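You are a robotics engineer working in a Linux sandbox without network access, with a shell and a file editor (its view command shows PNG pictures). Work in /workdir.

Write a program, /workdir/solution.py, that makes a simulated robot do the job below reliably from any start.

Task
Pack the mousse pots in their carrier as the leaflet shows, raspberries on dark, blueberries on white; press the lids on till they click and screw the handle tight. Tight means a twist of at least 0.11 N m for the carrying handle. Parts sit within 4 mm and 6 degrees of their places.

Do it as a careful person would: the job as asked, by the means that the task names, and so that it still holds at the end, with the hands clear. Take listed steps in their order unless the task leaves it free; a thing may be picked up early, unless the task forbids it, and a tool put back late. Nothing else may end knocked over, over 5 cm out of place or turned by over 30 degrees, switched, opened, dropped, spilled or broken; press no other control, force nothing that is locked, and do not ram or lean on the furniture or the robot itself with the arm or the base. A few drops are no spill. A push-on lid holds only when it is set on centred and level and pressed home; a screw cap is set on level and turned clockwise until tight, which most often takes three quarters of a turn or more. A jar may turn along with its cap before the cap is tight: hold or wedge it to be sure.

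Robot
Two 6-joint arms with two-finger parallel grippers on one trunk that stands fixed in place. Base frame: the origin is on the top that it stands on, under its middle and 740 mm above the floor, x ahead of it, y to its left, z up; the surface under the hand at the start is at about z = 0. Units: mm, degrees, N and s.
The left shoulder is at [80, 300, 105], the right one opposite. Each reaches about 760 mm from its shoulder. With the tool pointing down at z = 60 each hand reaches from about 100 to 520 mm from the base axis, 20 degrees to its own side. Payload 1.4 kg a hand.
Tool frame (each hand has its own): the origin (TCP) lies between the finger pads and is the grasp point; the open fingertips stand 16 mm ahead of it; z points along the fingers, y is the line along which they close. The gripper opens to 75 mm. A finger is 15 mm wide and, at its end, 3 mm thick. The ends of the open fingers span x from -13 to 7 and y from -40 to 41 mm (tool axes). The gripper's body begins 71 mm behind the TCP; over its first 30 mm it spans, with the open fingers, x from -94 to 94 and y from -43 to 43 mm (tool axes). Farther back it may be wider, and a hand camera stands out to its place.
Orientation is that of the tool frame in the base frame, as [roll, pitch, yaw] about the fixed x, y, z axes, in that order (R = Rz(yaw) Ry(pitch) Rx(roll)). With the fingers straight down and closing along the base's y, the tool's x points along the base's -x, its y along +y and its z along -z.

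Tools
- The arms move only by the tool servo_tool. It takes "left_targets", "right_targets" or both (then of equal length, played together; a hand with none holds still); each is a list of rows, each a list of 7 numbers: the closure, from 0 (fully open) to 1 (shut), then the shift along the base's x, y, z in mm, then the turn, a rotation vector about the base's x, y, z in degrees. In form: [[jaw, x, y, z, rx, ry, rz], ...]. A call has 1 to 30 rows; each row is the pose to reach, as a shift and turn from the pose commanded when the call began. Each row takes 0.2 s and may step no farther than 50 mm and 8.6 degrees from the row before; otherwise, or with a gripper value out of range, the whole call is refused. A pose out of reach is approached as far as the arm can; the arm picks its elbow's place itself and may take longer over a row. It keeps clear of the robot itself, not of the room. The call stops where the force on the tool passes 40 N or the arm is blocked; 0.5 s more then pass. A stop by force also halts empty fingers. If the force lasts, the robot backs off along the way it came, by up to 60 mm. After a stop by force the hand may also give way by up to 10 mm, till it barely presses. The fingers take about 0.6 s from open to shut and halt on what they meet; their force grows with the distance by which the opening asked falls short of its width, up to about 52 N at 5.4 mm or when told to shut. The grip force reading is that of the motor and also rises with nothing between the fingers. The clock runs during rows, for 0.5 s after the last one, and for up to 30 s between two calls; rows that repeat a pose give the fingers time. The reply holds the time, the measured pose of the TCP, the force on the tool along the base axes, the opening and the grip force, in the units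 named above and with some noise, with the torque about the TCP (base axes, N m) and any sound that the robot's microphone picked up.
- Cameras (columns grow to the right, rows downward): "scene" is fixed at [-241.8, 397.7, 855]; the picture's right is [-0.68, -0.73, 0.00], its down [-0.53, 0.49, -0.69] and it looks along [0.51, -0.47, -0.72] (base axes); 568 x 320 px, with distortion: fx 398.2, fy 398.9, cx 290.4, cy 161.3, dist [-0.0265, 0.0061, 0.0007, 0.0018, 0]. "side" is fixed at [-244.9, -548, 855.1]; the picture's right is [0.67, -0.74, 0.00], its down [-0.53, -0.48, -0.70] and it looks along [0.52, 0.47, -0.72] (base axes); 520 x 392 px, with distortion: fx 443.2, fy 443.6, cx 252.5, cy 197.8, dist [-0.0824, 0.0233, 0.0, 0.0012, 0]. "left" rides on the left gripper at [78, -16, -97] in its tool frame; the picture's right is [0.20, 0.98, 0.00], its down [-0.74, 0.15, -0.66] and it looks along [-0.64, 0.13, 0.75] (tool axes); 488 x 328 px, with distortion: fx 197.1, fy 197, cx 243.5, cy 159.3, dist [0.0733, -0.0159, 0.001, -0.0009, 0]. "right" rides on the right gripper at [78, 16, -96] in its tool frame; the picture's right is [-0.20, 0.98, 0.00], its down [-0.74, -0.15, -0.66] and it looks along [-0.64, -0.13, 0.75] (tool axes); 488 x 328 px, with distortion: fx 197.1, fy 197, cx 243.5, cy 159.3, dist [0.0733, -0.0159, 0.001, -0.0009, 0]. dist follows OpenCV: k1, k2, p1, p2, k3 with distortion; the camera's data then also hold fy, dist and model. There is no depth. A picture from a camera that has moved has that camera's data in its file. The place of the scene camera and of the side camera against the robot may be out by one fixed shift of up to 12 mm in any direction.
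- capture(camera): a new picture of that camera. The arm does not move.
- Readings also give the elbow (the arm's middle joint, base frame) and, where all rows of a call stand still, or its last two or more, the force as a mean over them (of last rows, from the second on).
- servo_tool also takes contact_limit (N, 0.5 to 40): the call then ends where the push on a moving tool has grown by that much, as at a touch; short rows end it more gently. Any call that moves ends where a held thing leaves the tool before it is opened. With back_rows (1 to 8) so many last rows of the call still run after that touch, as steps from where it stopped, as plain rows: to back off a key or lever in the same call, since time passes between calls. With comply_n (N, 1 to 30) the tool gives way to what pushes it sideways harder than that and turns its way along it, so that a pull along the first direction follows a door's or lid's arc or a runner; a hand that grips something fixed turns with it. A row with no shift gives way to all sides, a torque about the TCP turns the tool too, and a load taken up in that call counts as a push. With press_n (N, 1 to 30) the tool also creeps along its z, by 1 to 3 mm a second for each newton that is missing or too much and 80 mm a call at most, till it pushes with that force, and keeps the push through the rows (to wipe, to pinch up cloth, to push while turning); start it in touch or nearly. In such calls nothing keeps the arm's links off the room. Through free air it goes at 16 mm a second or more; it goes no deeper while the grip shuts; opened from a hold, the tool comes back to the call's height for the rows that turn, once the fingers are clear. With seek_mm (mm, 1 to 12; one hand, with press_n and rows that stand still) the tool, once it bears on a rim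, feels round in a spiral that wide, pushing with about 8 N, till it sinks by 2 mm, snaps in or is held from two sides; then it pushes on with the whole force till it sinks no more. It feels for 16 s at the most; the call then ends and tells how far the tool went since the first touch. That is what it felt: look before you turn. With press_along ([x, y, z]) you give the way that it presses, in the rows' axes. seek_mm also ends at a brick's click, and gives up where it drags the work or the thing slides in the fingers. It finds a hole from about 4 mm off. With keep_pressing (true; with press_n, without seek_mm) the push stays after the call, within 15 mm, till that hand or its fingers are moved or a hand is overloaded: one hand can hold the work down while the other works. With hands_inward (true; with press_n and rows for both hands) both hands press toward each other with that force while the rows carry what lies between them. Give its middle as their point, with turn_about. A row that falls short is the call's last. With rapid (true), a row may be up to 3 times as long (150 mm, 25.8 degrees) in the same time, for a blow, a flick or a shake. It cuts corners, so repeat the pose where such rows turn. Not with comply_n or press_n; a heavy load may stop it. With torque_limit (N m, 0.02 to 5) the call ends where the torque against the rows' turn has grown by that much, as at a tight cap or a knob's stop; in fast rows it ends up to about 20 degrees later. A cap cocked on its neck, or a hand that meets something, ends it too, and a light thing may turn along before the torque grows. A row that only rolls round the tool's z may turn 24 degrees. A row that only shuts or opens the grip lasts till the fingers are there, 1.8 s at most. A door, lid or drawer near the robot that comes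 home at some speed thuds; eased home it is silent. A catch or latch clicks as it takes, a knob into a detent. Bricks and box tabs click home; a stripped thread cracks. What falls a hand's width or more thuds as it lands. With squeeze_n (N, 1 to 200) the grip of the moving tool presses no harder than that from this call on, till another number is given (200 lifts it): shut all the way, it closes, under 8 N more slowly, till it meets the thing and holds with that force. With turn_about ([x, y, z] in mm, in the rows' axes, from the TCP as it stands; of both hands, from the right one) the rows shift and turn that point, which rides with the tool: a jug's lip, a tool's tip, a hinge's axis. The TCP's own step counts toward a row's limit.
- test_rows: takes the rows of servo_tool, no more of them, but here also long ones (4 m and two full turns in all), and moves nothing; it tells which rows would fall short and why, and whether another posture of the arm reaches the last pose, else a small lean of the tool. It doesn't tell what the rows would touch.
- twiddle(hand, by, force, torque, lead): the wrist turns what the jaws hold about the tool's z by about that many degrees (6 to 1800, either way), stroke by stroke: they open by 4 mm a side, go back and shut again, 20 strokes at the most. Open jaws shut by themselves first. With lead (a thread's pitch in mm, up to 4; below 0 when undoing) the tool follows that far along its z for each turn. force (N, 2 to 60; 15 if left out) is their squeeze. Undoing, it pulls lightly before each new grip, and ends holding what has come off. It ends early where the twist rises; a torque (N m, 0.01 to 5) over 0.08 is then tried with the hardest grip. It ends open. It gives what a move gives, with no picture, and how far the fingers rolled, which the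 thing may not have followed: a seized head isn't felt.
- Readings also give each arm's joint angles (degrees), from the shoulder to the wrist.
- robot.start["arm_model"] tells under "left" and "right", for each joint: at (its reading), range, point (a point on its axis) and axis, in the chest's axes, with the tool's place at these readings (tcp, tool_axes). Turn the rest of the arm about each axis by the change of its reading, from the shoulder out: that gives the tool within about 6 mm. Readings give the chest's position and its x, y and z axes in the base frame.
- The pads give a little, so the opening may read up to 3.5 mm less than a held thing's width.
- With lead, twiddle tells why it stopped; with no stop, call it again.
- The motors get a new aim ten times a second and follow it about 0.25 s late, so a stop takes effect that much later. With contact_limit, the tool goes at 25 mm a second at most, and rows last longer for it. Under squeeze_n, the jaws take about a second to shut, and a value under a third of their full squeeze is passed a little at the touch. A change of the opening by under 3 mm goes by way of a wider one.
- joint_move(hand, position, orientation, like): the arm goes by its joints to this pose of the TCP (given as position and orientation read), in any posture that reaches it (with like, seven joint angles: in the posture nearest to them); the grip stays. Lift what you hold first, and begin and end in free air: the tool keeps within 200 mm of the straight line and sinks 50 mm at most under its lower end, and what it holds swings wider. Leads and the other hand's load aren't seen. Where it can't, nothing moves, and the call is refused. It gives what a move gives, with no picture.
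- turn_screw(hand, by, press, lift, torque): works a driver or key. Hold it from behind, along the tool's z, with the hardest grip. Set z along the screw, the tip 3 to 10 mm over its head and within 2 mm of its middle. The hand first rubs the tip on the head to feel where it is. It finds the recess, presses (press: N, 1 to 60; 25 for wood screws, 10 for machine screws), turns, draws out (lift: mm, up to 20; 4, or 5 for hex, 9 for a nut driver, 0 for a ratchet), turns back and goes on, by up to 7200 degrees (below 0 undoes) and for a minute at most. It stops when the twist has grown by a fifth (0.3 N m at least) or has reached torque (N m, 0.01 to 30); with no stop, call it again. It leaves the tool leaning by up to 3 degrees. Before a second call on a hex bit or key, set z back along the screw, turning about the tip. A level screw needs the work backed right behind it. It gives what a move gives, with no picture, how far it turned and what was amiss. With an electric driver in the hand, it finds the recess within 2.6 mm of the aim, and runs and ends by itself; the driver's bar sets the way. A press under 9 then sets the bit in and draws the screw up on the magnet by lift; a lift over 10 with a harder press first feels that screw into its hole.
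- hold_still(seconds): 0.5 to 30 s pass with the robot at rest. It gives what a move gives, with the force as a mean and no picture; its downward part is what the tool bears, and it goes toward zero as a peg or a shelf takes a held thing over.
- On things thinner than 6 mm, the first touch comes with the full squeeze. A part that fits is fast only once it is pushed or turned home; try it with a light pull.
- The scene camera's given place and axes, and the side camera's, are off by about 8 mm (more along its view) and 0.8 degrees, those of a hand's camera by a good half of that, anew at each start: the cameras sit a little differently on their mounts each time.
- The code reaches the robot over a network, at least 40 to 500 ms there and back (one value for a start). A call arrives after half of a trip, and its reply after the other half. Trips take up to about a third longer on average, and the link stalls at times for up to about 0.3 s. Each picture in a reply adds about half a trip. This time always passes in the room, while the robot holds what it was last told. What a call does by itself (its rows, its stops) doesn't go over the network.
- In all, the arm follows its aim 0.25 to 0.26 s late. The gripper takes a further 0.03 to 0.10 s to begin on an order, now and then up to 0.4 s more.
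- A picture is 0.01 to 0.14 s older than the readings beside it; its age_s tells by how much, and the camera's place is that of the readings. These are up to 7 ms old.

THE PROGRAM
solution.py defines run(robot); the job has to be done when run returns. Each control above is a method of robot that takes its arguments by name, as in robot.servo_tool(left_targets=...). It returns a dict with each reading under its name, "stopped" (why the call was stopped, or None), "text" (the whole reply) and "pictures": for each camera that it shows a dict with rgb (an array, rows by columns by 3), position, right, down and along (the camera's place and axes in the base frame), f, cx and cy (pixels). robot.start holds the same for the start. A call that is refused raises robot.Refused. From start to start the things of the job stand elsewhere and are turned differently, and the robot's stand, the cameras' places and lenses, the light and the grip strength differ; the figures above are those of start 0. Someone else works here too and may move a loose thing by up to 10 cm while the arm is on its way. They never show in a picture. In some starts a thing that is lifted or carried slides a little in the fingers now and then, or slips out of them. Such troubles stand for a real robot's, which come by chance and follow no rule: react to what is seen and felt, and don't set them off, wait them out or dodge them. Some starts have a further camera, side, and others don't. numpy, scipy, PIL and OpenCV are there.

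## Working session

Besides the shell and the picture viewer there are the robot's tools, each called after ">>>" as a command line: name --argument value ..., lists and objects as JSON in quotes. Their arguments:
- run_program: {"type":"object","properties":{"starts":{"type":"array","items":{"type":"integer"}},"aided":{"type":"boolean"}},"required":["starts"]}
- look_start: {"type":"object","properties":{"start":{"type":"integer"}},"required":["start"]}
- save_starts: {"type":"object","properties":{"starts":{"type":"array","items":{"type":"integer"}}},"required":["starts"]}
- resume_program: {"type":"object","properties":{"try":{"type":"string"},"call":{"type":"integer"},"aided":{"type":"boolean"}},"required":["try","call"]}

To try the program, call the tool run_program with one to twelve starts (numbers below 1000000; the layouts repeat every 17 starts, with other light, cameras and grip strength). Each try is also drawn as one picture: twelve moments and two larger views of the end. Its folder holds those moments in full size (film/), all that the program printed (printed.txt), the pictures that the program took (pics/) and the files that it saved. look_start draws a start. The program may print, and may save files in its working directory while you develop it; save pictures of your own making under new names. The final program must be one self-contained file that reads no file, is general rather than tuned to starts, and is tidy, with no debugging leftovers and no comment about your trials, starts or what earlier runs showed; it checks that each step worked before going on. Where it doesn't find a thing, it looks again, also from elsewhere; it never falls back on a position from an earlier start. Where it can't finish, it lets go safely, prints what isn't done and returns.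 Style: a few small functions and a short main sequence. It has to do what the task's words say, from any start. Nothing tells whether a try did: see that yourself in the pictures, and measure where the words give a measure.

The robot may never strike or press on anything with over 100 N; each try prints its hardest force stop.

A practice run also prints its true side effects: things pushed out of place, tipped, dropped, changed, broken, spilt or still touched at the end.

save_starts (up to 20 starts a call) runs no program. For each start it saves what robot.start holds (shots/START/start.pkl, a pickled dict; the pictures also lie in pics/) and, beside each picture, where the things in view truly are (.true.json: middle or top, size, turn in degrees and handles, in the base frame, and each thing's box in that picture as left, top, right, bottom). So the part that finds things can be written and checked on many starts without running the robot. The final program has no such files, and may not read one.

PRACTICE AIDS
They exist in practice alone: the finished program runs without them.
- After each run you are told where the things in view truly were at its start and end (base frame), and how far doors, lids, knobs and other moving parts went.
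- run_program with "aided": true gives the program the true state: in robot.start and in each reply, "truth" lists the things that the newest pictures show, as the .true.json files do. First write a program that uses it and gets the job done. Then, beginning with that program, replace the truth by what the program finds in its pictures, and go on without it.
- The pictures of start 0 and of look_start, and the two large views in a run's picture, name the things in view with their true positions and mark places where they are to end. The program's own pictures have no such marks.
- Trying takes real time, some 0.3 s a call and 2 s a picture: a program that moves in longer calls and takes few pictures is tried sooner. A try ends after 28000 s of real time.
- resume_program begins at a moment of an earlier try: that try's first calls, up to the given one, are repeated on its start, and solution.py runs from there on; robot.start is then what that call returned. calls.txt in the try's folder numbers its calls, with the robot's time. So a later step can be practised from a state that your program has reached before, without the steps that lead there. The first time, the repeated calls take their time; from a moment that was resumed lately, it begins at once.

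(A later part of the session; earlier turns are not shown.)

```bash
cd /workdir && ls && cat mk && wc -l n/*.py && cat n/a_geo.py
```

```text
mk
n
pics
runs
shots
solution.py
src
start0
tools
v
#!/bin/sh
cat n/[a-w]_*.py n/x_aid.py n/exp/$1.py | grep -v "print('cal'" | sed "s/print('calib', x.round(1), /print('calib', [len(s) for s in sights.values()], /" > solution.py
  107 n/a_geo.py
  185 n/b_vis.py
  207 n/c_arm.py
  226 n/f_see.py
   79 n/g_cal.py
   91 n/h_plan.py
   54 n/x_aid.py
  949 total
"""Packs the mousse pots, berries and lids into their carrier and screws its handle on.

Poses are 4x4 matrices in mm, angles are in degrees.  A thing's frame lies in the middle
of its foot with z along its axis; the carrier's lies in the middle of its top.
"""
import heapq
import math
from collections import namedtuple
from itertools import product

import cv2
import numpy as np
from numpy.linalg import inv, norm
from scipy.linalg import block_diag
from scipy.optimize import least_squares
from scipy.spatial.transform import Rotation

# ---------------------------------------------------------------- geometry

SIDE = {"left": 1, "right": -1}
LIMITS = np.array([[-148, 148], [-88, 118], [2, 175], [-88, 88], [-88, 88], [-118, 118]])
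LINKS = np.array([264, 252.2, 74])
ELBOW_CRANK = 13.77
WRIST_TO_TCP = (44, 0, 166.4)
DOWN = np.diag([-1.0, 1, -1, 1])


def shift(x=0, y=0, z=0):
    T = np.eye(4)
    T[:3, 3] = x, y, z
    return T


def turn(x=0, y=0, z=0):
    T = np.eye(4)
    T[:3, :3] = cv2.Rodrigues(np.radians([x, y, z]))[0]
    return T


def from_vector(v):
    return shift(*v[:3]) @ turn(*v[3:])


def to_vector(T):
    return np.r_[T[:3, 3], Rotation.from_matrix(T[:3, :3]).as_rotvec(degrees=True)]


def apply(T, points):
    return np.asarray(points, float) @ T[:3, :3].T + T[:3, 3]


def tilt(T):
    return math.degrees(math.acos(np.clip(T[2, 2], -1, 1)))


def heading(v):
    return math.degrees(math.atan2(v[1], v[0]))


def tool(point, yaw, lean=0):
    """Tool at the point with its fingers down, swung by lean toward the heading yaw."""
    return shift(*point) @ turn(z=yaw) @ turn(y=-lean) @ DOWN


def shoulder(hand):
    return np.array([60, 300 * SIDE[hand], 105.0])


def link_angles(q):
    return np.radians([q[1], q[1] + q[2] - ELBOW_CRANK, q[1] + q[2] + q[3]])


def forward(hand, q):
    a = link_angles(q)
    wrist = shift(*shoulder(hand)) @ turn(z=q[0]) @ shift(20 + LINKS @ np.sin(a), 0, LINKS @ np.cos(a))
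    return wrist @ turn(y=sum(q[1:4])) @ turn(x=-q[4]) @ turn(z=q[5]) @ shift(*WRIST_TO_TCP)


def inverse(hand, T):
    """Joint angles for a tool pose; not numbers where the arm is too short."""
    w = T[:3, 3] - T[:3, :3] @ WRIST_TO_TCP - shoulder(hand)
    A = turn(z=-heading(w)) @ T
    pitch = math.atan2(A[0, 2], A[2, 2]) % (2 * math.pi)
    upper, fore, last = LINKS
    r, h = math.hypot(w[0], w[1]) - 20 - last * math.sin(pitch), w[2] - last * math.cos(pitch)
    c = (r * r + h * h - upper**2 - fore**2) / (2 * upper * fore)
    if abs(c) > 1:
        return np.full(6, np.nan)
    q2 = math.atan2(r, h) - math.atan2(fore * math.sqrt(1 - c * c), upper + fore * c)
    q3 = math.acos(c) + math.radians(ELBOW_CRANK)
    q5, q6 = math.asin(min(max(A[1, 2], -1), 1)), math.atan2(A[1, 0], A[1, 1])
    return np.degrees([math.atan2(w[1], w[0]), q2, q3, pitch - q2 - q3, q5, q6])


def margin(q):
    """Degrees left to the nearest joint limit."""
    return -99 if np.isnan(q[0]) else min((q - LIMITS[:, 0]).min(), (LIMITS[:, 1] - q).min())


def between(stops, n):
    return np.vstack([np.linspace(a, b, n + 1)[1:] for a, b in zip(stops, stops[1:])])


def ease(n):
    return (1 - np.cos(np.pi * np.arange(1, n + 1) / n)) / 2
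```

```bash
cd /workdir && cat n/b_vis.py n/c_arm.py
```

```text
# ---------------------------------------------------------------- shapes
# A shape is a list of convex parts: their points, and how R, G and B change from outside to inside.

DARK = (-0.33, -0.33, -0.33)
MAPLE = (0, 0.7, 0)
GOLD = (0.35, -0.1, -0.35)
RIM = (-0.25, 0.4, -1.2)
GLASS = (-0.9, 0, 1.35)
DOME = (-0.25, -0.1, 0.95)
BROWN = (-0.05, -0.65, 0)
CREAM = (0.65, 0.65, 0)
RED = (0.35, -0.42, -0.17)
BLUE = (-0.28, -0.15, 0.22)

BOARD_TOP, CARRIER_TOP = 15, 39
RING = 48
WELLS = [(49, 49), (-49, -49), (49, -49), (-49, 49)]


def lathe(*rings, centre=(0, 0)):
    a = np.linspace(0, 2 * np.pi, RING, endpoint=False)
    return np.vstack([np.c_[r * np.cos(a), r * np.sin(a), 0 * a] + (*centre, z) for r, z in rings])


def pot(mousse, mouth):
    return [(lathe((24.6, 0), (26.5, 50), (23.5, 58)), GLASS), (lathe((21.9, 5), (22.5, 44), (21, 50)), mousse), mouth]


SHAPES = {
    "board": [(np.array(list(product((-160.0, 160), (-370, 370), [0]))), MAPLE)],
    "carrier": [(np.array(list(product((-88.0, 88), (-88, 88), (-24, 0)))), DARK)]
    + [(lathe((25.8, 0), centre=well), DARK) for well in WELLS],
    "dark pot": pot(BROWN, (lathe((19.3, 55.3)), (0.45, -0.85, -0.15))),
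    "white pot": pot(CREAM, (lathe((21, 50)), (1.2, 0.4, -0.4))),
    "raspberry": [(lathe((7.6, 0), (9.6, 3), (10.3, 7), (10, 12), (7.2, 17), (2, 20)), RED)],
    "blueberry": [(lathe((4, 0), (8.3, 3), (10.1, 8), (9, 13), (3, 16.7)), BLUE)],
    "lid": [(lathe((27.6, 0), (25.6, 8)), RIM), (lathe((25.9, 8), (26.5, 20), (22.2, 27), (18.4, 32)), DOME)],
    "handle": [(lathe((12.6, 0), (12.6, 14.4)), GOLD), (lathe((5, 14), (5, 88)), GOLD),
               (lathe((13.6, 88.4), (17.6, 93), (17.6, 108.6), (10, 114)), BROWN)],
}
FINGER = np.array([(5.4, 0.1, 13.9), (6.4, 2.5, 14.7), (6.5, 7.6, -13.5), (6.5, 22.4, -49), (6.6, 21.5, -63.6),
                   (-6.3, 0, 13.4), (-39.5, 1.1, -26.9)])


def fingers(width):
    return [((FINGER[part] + (0, width / 2, 0)) * (1, side, 1), DARK)
            for side in (1, -1) for part in ([0, 1, 2, 5, 6], [2, 3, 4, 6])]


# ---------------------------------------------------------------- pictures

def camera_pose(picture):
    T = shift(*picture["position"])
    T[:3, :3] = Rotation.from_matrix(np.c_[picture["right"], picture["down"], picture["along"]]).as_matrix()
    return T


class View:
    """A picture with the pose of its camera; `free` is 0 where the hand hides the scene."""

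    def __init__(self, picture, pose):
        self.picture, self.pose = picture, pose
        self.rgb = cv2.GaussianBlur(np.asarray(picture["rgb"], np.float32) / 255, (0, 0), 0.7)
        self.free = np.ones(self.rgb.shape[:2], np.uint8)

    def flat(self, points):
        seen = (points - self.pose[:3, 3]) @ self.pose[:3, :3]
        return seen[..., :2] / np.maximum(seen[..., 2:], 5)

    def pixels(self, points):
        lens, flat = self.picture, self.flat(points)
        k1, k2, p1, p2, _ = lens["dist"]
        x, y = flat[..., 0], flat[..., 1]
        r = np.minimum(x * x + y * y, 3)
        k = 1 + k1 * r + k2 * r * r
        u = x * k + 2 * p1 * x * y + p2 * (r + 2 * x * x)
        v = y * k + 2 * p2 * x * y + p1 * (r + 2 * y * y)
        return np.stack([u * lens["f"] + lens["cx"], v * lens["fy"] + lens["cy"]], -1)

    def quality(self, points):
        """From 1 for points seen from straight above to 0 for hidden ones."""
        back = self.pose[:3, 3] - np.array(points, ndmin=3)
        free = sample(self.free, self.pixels(np.array(points, ndmin=3)), cv2.INTER_NEAREST, cv2.BORDER_CONSTANT)
        return free * (back[..., 2] / norm(back, axis=-1)) ** 2

    def hues(self, points):
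        """Redness, yellowness and brightness at points, as logarithms."""
        r, g, b = np.moveaxis(np.log(sample(cv2.GaussianBlur(self.rgb, (0, 0), 1.2), self.pixels(points)) + 0.02), -1, 0)
        return np.stack([r - g, g - b, g], -1)

    def outline(self, points, step=2.5):
        """Evenly spaced points on the outline of a convex part, with their pixels and outward normals."""
        flat = self.flat(points) * self.picture["f"]
        ring = cv2.convexHull(flat.astype(np.float32), returnPoints=False)[:, 0]
        ring = np.r_[ring, ring[0]]
        run = np.r_[0, np.cumsum(np.minimum(norm(np.diff(flat[ring], axis=0), axis=1), 600))]
        at = np.arange(step / 2, run[-1], step)
        k = np.searchsorted(run, at) - 1
        side = points[ring[k + 1]] - points[ring[k]]
        spots = points[ring[k]] + side * ((at - run[k]) / (run[k + 1] - run[k]))[:, None]
        pixels = self.pixels(spots)
        normals = (self.pixels(spots + 0.001 * side) - pixels)[:, ::-1] * (1, -1)
        return spots, pixels, normals / (norm(normals, axis=1, keepdims=True) + 1e-12)

    def hide(self, shape, T):
        for points, _ in shape:
            ring = [self.outline(apply(T, points))[1].round().astype(np.int32)]
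            cv2.fillPoly(self.free, ring, 0)
            cv2.polylines(self.free, ring, True, 0, 8)

    def faces(self, points):
        """A single ring shows only from above."""
        if len(points) != RING:
            return True
        up, back = np.cross(points[1] - points[0], points[2] - points[1]), self.pose[:3, 3] - points.mean(0)
        return up @ back > 0.3 * norm(up) * norm(back)

    def contours(self, shape, T):
        """The visible outline points of a shape: places, pixels, normals and colour changes."""
        shape = [part for part in shape if part is shape[0] or self.faces(apply(T, part[0]))]
        parts = [self.outline(apply(T, points)) for points, _ in shape]
        colours = np.repeat([colour for _, colour in shape], [len(part[0]) for part in parts], axis=0)
        spots, pixels, normals = map(np.concatenate, zip(*parts))
        seen = sample(self.free, pixels[None], cv2.INTER_NEAREST, cv2.BORDER_CONSTANT)[0] > 0
        return spots[seen], pixels[seen], normals[seen], colours[seen]

    def edges(self, shape, T, reach):
        """For each outline point: the nearest edge's offset and strength, the contrast here, and how T moves it."""
        spots, pixels, normals, colours = self.contours(shape, T)
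        if not len(spots):
            return np.zeros((0, 9))
        across = np.arange(-reach - 1.5, reach + 1.6, 0.5)
        lines = pixels[:, None] + across[:, None] * normals[:, None]
        tone = sum(sample(self.rgb, lines + a * normals[:, None, ::-1] * (-1, 1)) for a in (-1, 0, 1)) / 3
        step = ((tone[:, :-4] - tone[:, 4:]) / (tone.mean(1, keepdims=True) + 0.02) * colours[:, None]).sum(-1)
        before, here, after, across = step[:, :-2], step[:, 1:-1], step[:, 2:], across[3:-3]
        peaks = np.where((here >= before) & (here >= after), np.maximum(here, 0), 0)
        best = np.arange(len(spots)), (peaks * np.exp(-0.5 * (across / reach) ** 2)).argmax(1)
        fine = np.clip((before - after)[best] / ((before - 2 * here + after)[best] - 1e-9), -1, 1) / 4
        slope = ((self.pixels(spots[:, None] + 0.01 * T[:3, :3].T) - pixels[:, None]) * normals[:, None]).sum(-1) * 100
        swing = np.radians(np.cross(apply(inv(T), spots), slope))
        return np.c_[across[best[1]] + fine, peaks[best], here[:, 2 * reach], slope, swing]


def sample(image, pixels, how=cv2.INTER_LINEAR, border=cv2.BORDER_REPLICATE):
    return cv2.remap(image, np.clip(pixels, -99, 9999).astype(np.float32), None, how, borderMode=border)


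def fit(views, shape, guess, spread, axes=None, reaches=(10, 6, 3, 2, 2)):
    """Moves a shape onto edges, by about `spread` along and round the axes, each view being off by a mm or so.

    Gives its pose and a score up to 1.
    """
    axes = shift(*apply(guess, shape[0][0].mean(0))) if axes is None else axes
    shape = [(apply(inv(axes) @ guess, points), colour) for points, colour in shape]
    prior = np.diag(1 / np.square(np.r_[spread, np.ones(3 * len(views))]))
    T, slack = axes, np.zeros((len(views), 3))
    for reach in reaches:
        edges = [view.edges(shape, T @ shift(*d), reach) for view, d in zip(views, slack)]
        if sum(map(len, edges)) < 8:
            return guess, 0
        off, strength, contrast = np.vstack(edges).T[:3]
        J = np.c_[np.vstack(edges)[:, 3:], block_diag(*(e[:, 3:6] for e in edges))]
        worth = np.concatenate([np.full(len(e), 50 / (len(e) + 50)) for e in edges])
        move, moved = np.zeros(len(prior)), np.r_[to_vector(inv(axes) @ T), slack.ravel()]
        for scale in np.geomspace(reach, max(0.7, reach / 5), 5):
            weight = worth * (np.minimum(strength / 0.12, 1) / (1 + ((off - J @ move) / scale) ** 2)) ** 2
            move = np.linalg.solve(J.T @ (J * weight[:, None]) + prior, J.T @ (weight * off) - prior @ moved)
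        T, slack = T @ from_vector(move[:6]), slack + move[6:].reshape(-1, 3)
    return T @ shift(*slack.mean(0)) @ inv(axes) @ guess, np.tanh(contrast / 0.12).mean()


def slide(view, shape, guess, reach):
    """Coarse search: swings a shape about the camera, by up to reach pixels, to where it meets the most edges."""
    spots, _, normals, colours = view.contours(shape, guess)
    if not len(spots):
        return guess
    slopes = np.gradient(cv2.GaussianBlur(np.log(view.rgb + 0.02), (0, 0), 1.5), axis=(1, 0))
    angles = np.degrees(np.arange(-reach, reach + 1, 2) / view.picture["f"])
    swings = [view.pose @ turn(a, b) @ inv(view.pose) for a in angles for b in angles]
    pixels = np.stack([view.pixels(apply(T, spots)) for T in swings])
    step = -sum((sample(slope, pixels) * colours).sum(-1) * normals[:, k] for k, slope in enumerate(slopes))
    return swings[np.clip(step, -0.01, 0.06).sum(1).argmax()] @ guess


# ---------------------------------------------------------------- arms

FRICTION = np.array([0.17, 0.55, 0.4, 0.25, 0.28, 0.3])  # how far each joint trails its aim
# Spread of the readings' errors: joint zeros, sag of two joints, the tool's and the base's pose.
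ERROR_SPREAD = np.r_[0.3, 0.3, 0.3, 2.5, 2.5, 2.5, 0.55, 0.4, 0.5, 0.5, 0.7, 0.28, 0.28, 0.28, 1, 1.3, 1, 0.2, 0.6, 0.3]
FINGERTIP = (0, 0, 16)
PARKED = np.array([0, -20, 50, 30, 0, 0.0])
CLEAR_HEIGHT = 150  # nothing that stands loose on the table is as high
HOVER = 45


class Trouble(Exception):
    """A step did not work."""


def hand_balls(opening):
    """Centres and radii of balls that cover the fingers, the gripper's body, the camera and the wrist."""
    edges = [[(6, 2, 14, 0), (5, 6, -14, 3), (3, 19, -49, 6), (3, 19, -66, 6)],
             [(-6, 2, 13.5, 0), (-22, 4, -8, 3), (-37, 6, -29, 6), (-68, 12, -68, 12)]]
    finger = np.vstack([np.linspace(a, b, 4, endpoint=False) for edge in edges for a, b in zip(edge, edge[1:])])
    body = list(product((-74, -41, -8), range(-81, 82, 27), [-84], [20]))
    rest = [(78, 16, -97, 25), (78, -16, -97, 25), (40, 0, -105, 22), (-44, 0, -125, 45), (-44, 0, -170, 50)]
    balls = np.vstack([(finger + (0, opening / 2, 0, 0)) * (1, side, 1, 1) for side in (1, -1)] + [body, rest])
    return balls[:, :3], balls[:, 3]


def lifted(T, height=HOVER):
    """A tool pose moved upward, along the faces of the fingers."""
    up = (0, 0, 1) - T[2, 1] * T[:3, 1]
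    return shift(*up * height / norm(up)) @ T


class Arm:
    """One arm with its camera, moved in true poses: its readings are corrected by `errors`."""

    def __init__(self, robot, hand):
        self.robot, self.hand, self.snaps = robot, hand, 0
        self.read(robot.start)
        self.home = self.aim = self.q
        self.opening, self.lowest, self.held, self.barred = 75, FINGERTIP, None, []
        self.scene = self.other = self.board_hue = None
        self.mount = inv(forward(hand, self.q)) @ camera_pose(robot.start["pictures"][hand])
        self.set_errors(np.zeros(len(ERROR_SPREAD)))

    def read(self, reply):
        T = shift(*reply[self.hand + "_position"])
        T[:3, :3] = Rotation.from_euler("xyz", reply[self.hand + "_orientation"], degrees=True).as_matrix()
        self.q = inverse(self.hand, T)
        self.width = reply[self.hand + "_grip_width"]
        self.snaps += "snap" in reply.get("heard", "")
        self.reply = reply

    def set_errors(self, scaled):
        self.errors = e = scaled * ERROR_SPREAD
        read, bent = (forward(self.hand, q)[:3, 3] for q in (self.home, self.home + self.bend(self.home)))
        self.tool_error = from_vector(e[8:14])
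        self.base_error = shift(*read) @ from_vector(e[14:]) @ shift(*-bent)

    def bend(self, q):
        s = np.sin(link_angles(q))
        return self.errors[:6] + [0, self.errors[6] * (s @ (1, 0.5, 0.15)), 0, self.errors[7] * s[2], 0, 0]

    def pose_at(self, q):
        return self.base_error @ forward(self.hand, q + self.bend(q)) @ self.tool_error

    def joints_for(self, T):
        q = inverse(self.hand, inv(self.base_error) @ T @ inv(self.tool_error))
        return q - self.bend(q - self.errors[:6])

    @property
    def pose(self):
        return self.pose_at(self.q)

    def rows(self, aims):
        start = forward(self.hand, self.aim)
        poses = [forward(self.hand, q) for q in aims]
        jaw = 1 - self.opening / 75
        return np.array([[jaw, *(T - start)[:3, 3], *to_vector(T @ inv(start))[3:]] for T in poses])

    def command(self, aims, **options):
        """Sends joint aims as they are; tells whether all of them were played."""
        for i in range(0, len(aims), 30):
            part = aims[i:i + 30]
            self.read(self.robot.servo_tool(**{self.hand + "_targets": self.rows(part).tolist()}, **options))
            if self.held:
                self.check_hold()
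            if self.reply["stopped"] or "out of reach" in self.reply["text"]:
                self.aim = self.q
                return False
            self.aim = part[-1]
        return True

    def check_hold(self):
        thing, in_hand, width = self.held
        thing.pose = self.pose @ in_hand
        if self.width < 0.6 * width:
            self.aim, self.held, self.lowest, thing.score = self.q, None, FINGERTIP, 0
            raise Trouble(f"the {thing.kind} slipped out of the fingers")

    def follow(self, path, **options):
        """Goes through joint angles, each joint aiming ahead by what its friction holds it back."""
        if min(map(margin, path)) < -2:
            raise Trouble(f"a pose is beyond the {self.hand} arm's reach")
        lead = np.clip(self.aim - self.q, -1.2 * FRICTION, 1.2 * FRICTION)
        self.aim, aims = self.q + lead, []
        for before, q in zip([self.q, *path], path):
            lead = np.clip(lead + 2 * (q - before), -FRICTION, FRICTION)
            aims.append(q + lead)
        return self.command(aims, **options)

    def line(self, T, step=30, **options):
        """Goes straight to a pose, by at most step mm a row."""
        start = self.pose
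        way = to_vector(inv(start) @ T)
        n = math.ceil(1.6 * max(norm(way[:3]) / step, norm(way[3:]) / 7) + 1e-6)
        return self.follow([self.joints_for(start @ from_vector(way * t)) for t in ease(n)], **options)

    def swing(self, q):
        """Goes to joint angles with all joints turning evenly."""
        poses = [forward(self.hand, stop) for stop in np.linspace(self.q, q, 11)]
        steps = np.array([to_vector(inv(a) @ b) for a, b in zip(poses, poses[1:])])
        n = math.ceil(16 * max(norm(steps[:, :3], axis=1).max() / 42, norm(steps[:, 3:], axis=1).max() / 7) + 1e-6)
        self.follow([self.q + (q - self.q) * t for t in ease(n)])
        if abs(self.q - q).max() > 5:
            raise Trouble(f"the {self.hand} arm was held up on its way")

    def raised(self, T):
        """The pose above T that is clear of everything, leaned outward as far as the reach demands."""
        low = apply(T, self.lowest)
        up = shift(z=max(0, CLEAR_HEIGHT - low[2], CLEAR_HEIGHT + 25 - T[2, 3]))
        out = shift(*low) @ turn(z=heading(low - shoulder(self.hand)))
        for lean in range(0, 75, 2):
            high = up @ out @ turn(y=-lean) @ inv(out) @ T
            if margin(self.joints_for(high)) > 2:
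                return high
        return T

    def gaps(self, poses, opening, without=None):
        """For each pose, how far each ball of the hand stays from everything."""
        centres, radii = hand_balls(opening)
        return self.scene.clearance(np.array([apply(T, centres) for T in poses]), without) - radii

    def route(self, T):
        """The stops on the way to T and the way's least gap: straight if short, else over all, away from the wall."""
        up, over, end = (self.joints_for(stop) for stop in (self.raised(self.pose), self.raised(T), T))
        if not self.scene:
            return [up, over, end], 15
        inward = np.eye(6)[0] * -SIDE[self.hand]
        routes = [[up, up + swerve * inward, over + swerve * inward, over, end] for swerve in (0, 15, 30)]
        if not self.held and norm((self.pose - T)[:2, 3]) < 120:
            routes.insert(0, [end])
        gaps = [min(self.gaps(map(self.pose_at, between([self.q, *stops], 10)), 75).min(), 15) for stops in routes]
        return routes[np.argmax(gaps)], max(gaps)

    def reaches(self, *poses):
        """Whether the way through these poses is clear, of the robot itself too."""
        ends = [self.joints_for(T) for T in poses]
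        if any(abs(ends[-1] - q).max() < 6 for q in self.barred):
            return False
        stops, gap = self.route(poses[0])
        rows = self.rows(between([self.q, *stops, *ends[1:]], 5)).tolist()
        if gap > 0 and "fall short" not in self.robot.test_rows(**{self.hand + "_targets": rows})["text"]:
            return True
        self.barred.append(ends[-1])
        return False

    def travel(self, T):
        for stop in self.route(T)[0]:
            if abs(stop - self.q).max() > 2:
                self.swing(stop)

    def park(self):
        if abs(self.q - PARKED).max() > 10:
            self.travel(self.pose_at(PARKED))

    def visit(self, T):
        self.other.park()
        self.travel(T)
        self.barred = []

    def settle(self, T):
        for _ in range(5):
            if not 0.7 < norm((self.pose - T)[:3, 3] * (1, 1, 0.4)) < 10:
                break
            self.follow([self.joints_for(T)] * 2)

    def feel(self, T, limit=8):
        """Creeps to a pose; tells how far short of it the hand was held up."""
        for _ in range(3):
            if self.line(T, 6, contact_limit=limit):
                break
        return norm((self.pose - T)[:3, 3])

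    def grip(self, opening, squeeze=200):
        self.opening = opening
        self.command([self.aim] * 3, squeeze_n=squeeze)

    def look(self):
        self.read(self.robot.hold_still(seconds=0.5))
        picture = self.robot.capture(camera=self.hand)["pictures"][self.hand]
        view = View(picture, self.pose @ self.mount)
        view.arm, view.q = self, self.q
        view.free[212:] = 0
        view.hide(fingers(self.width), self.pose)
        return view
```

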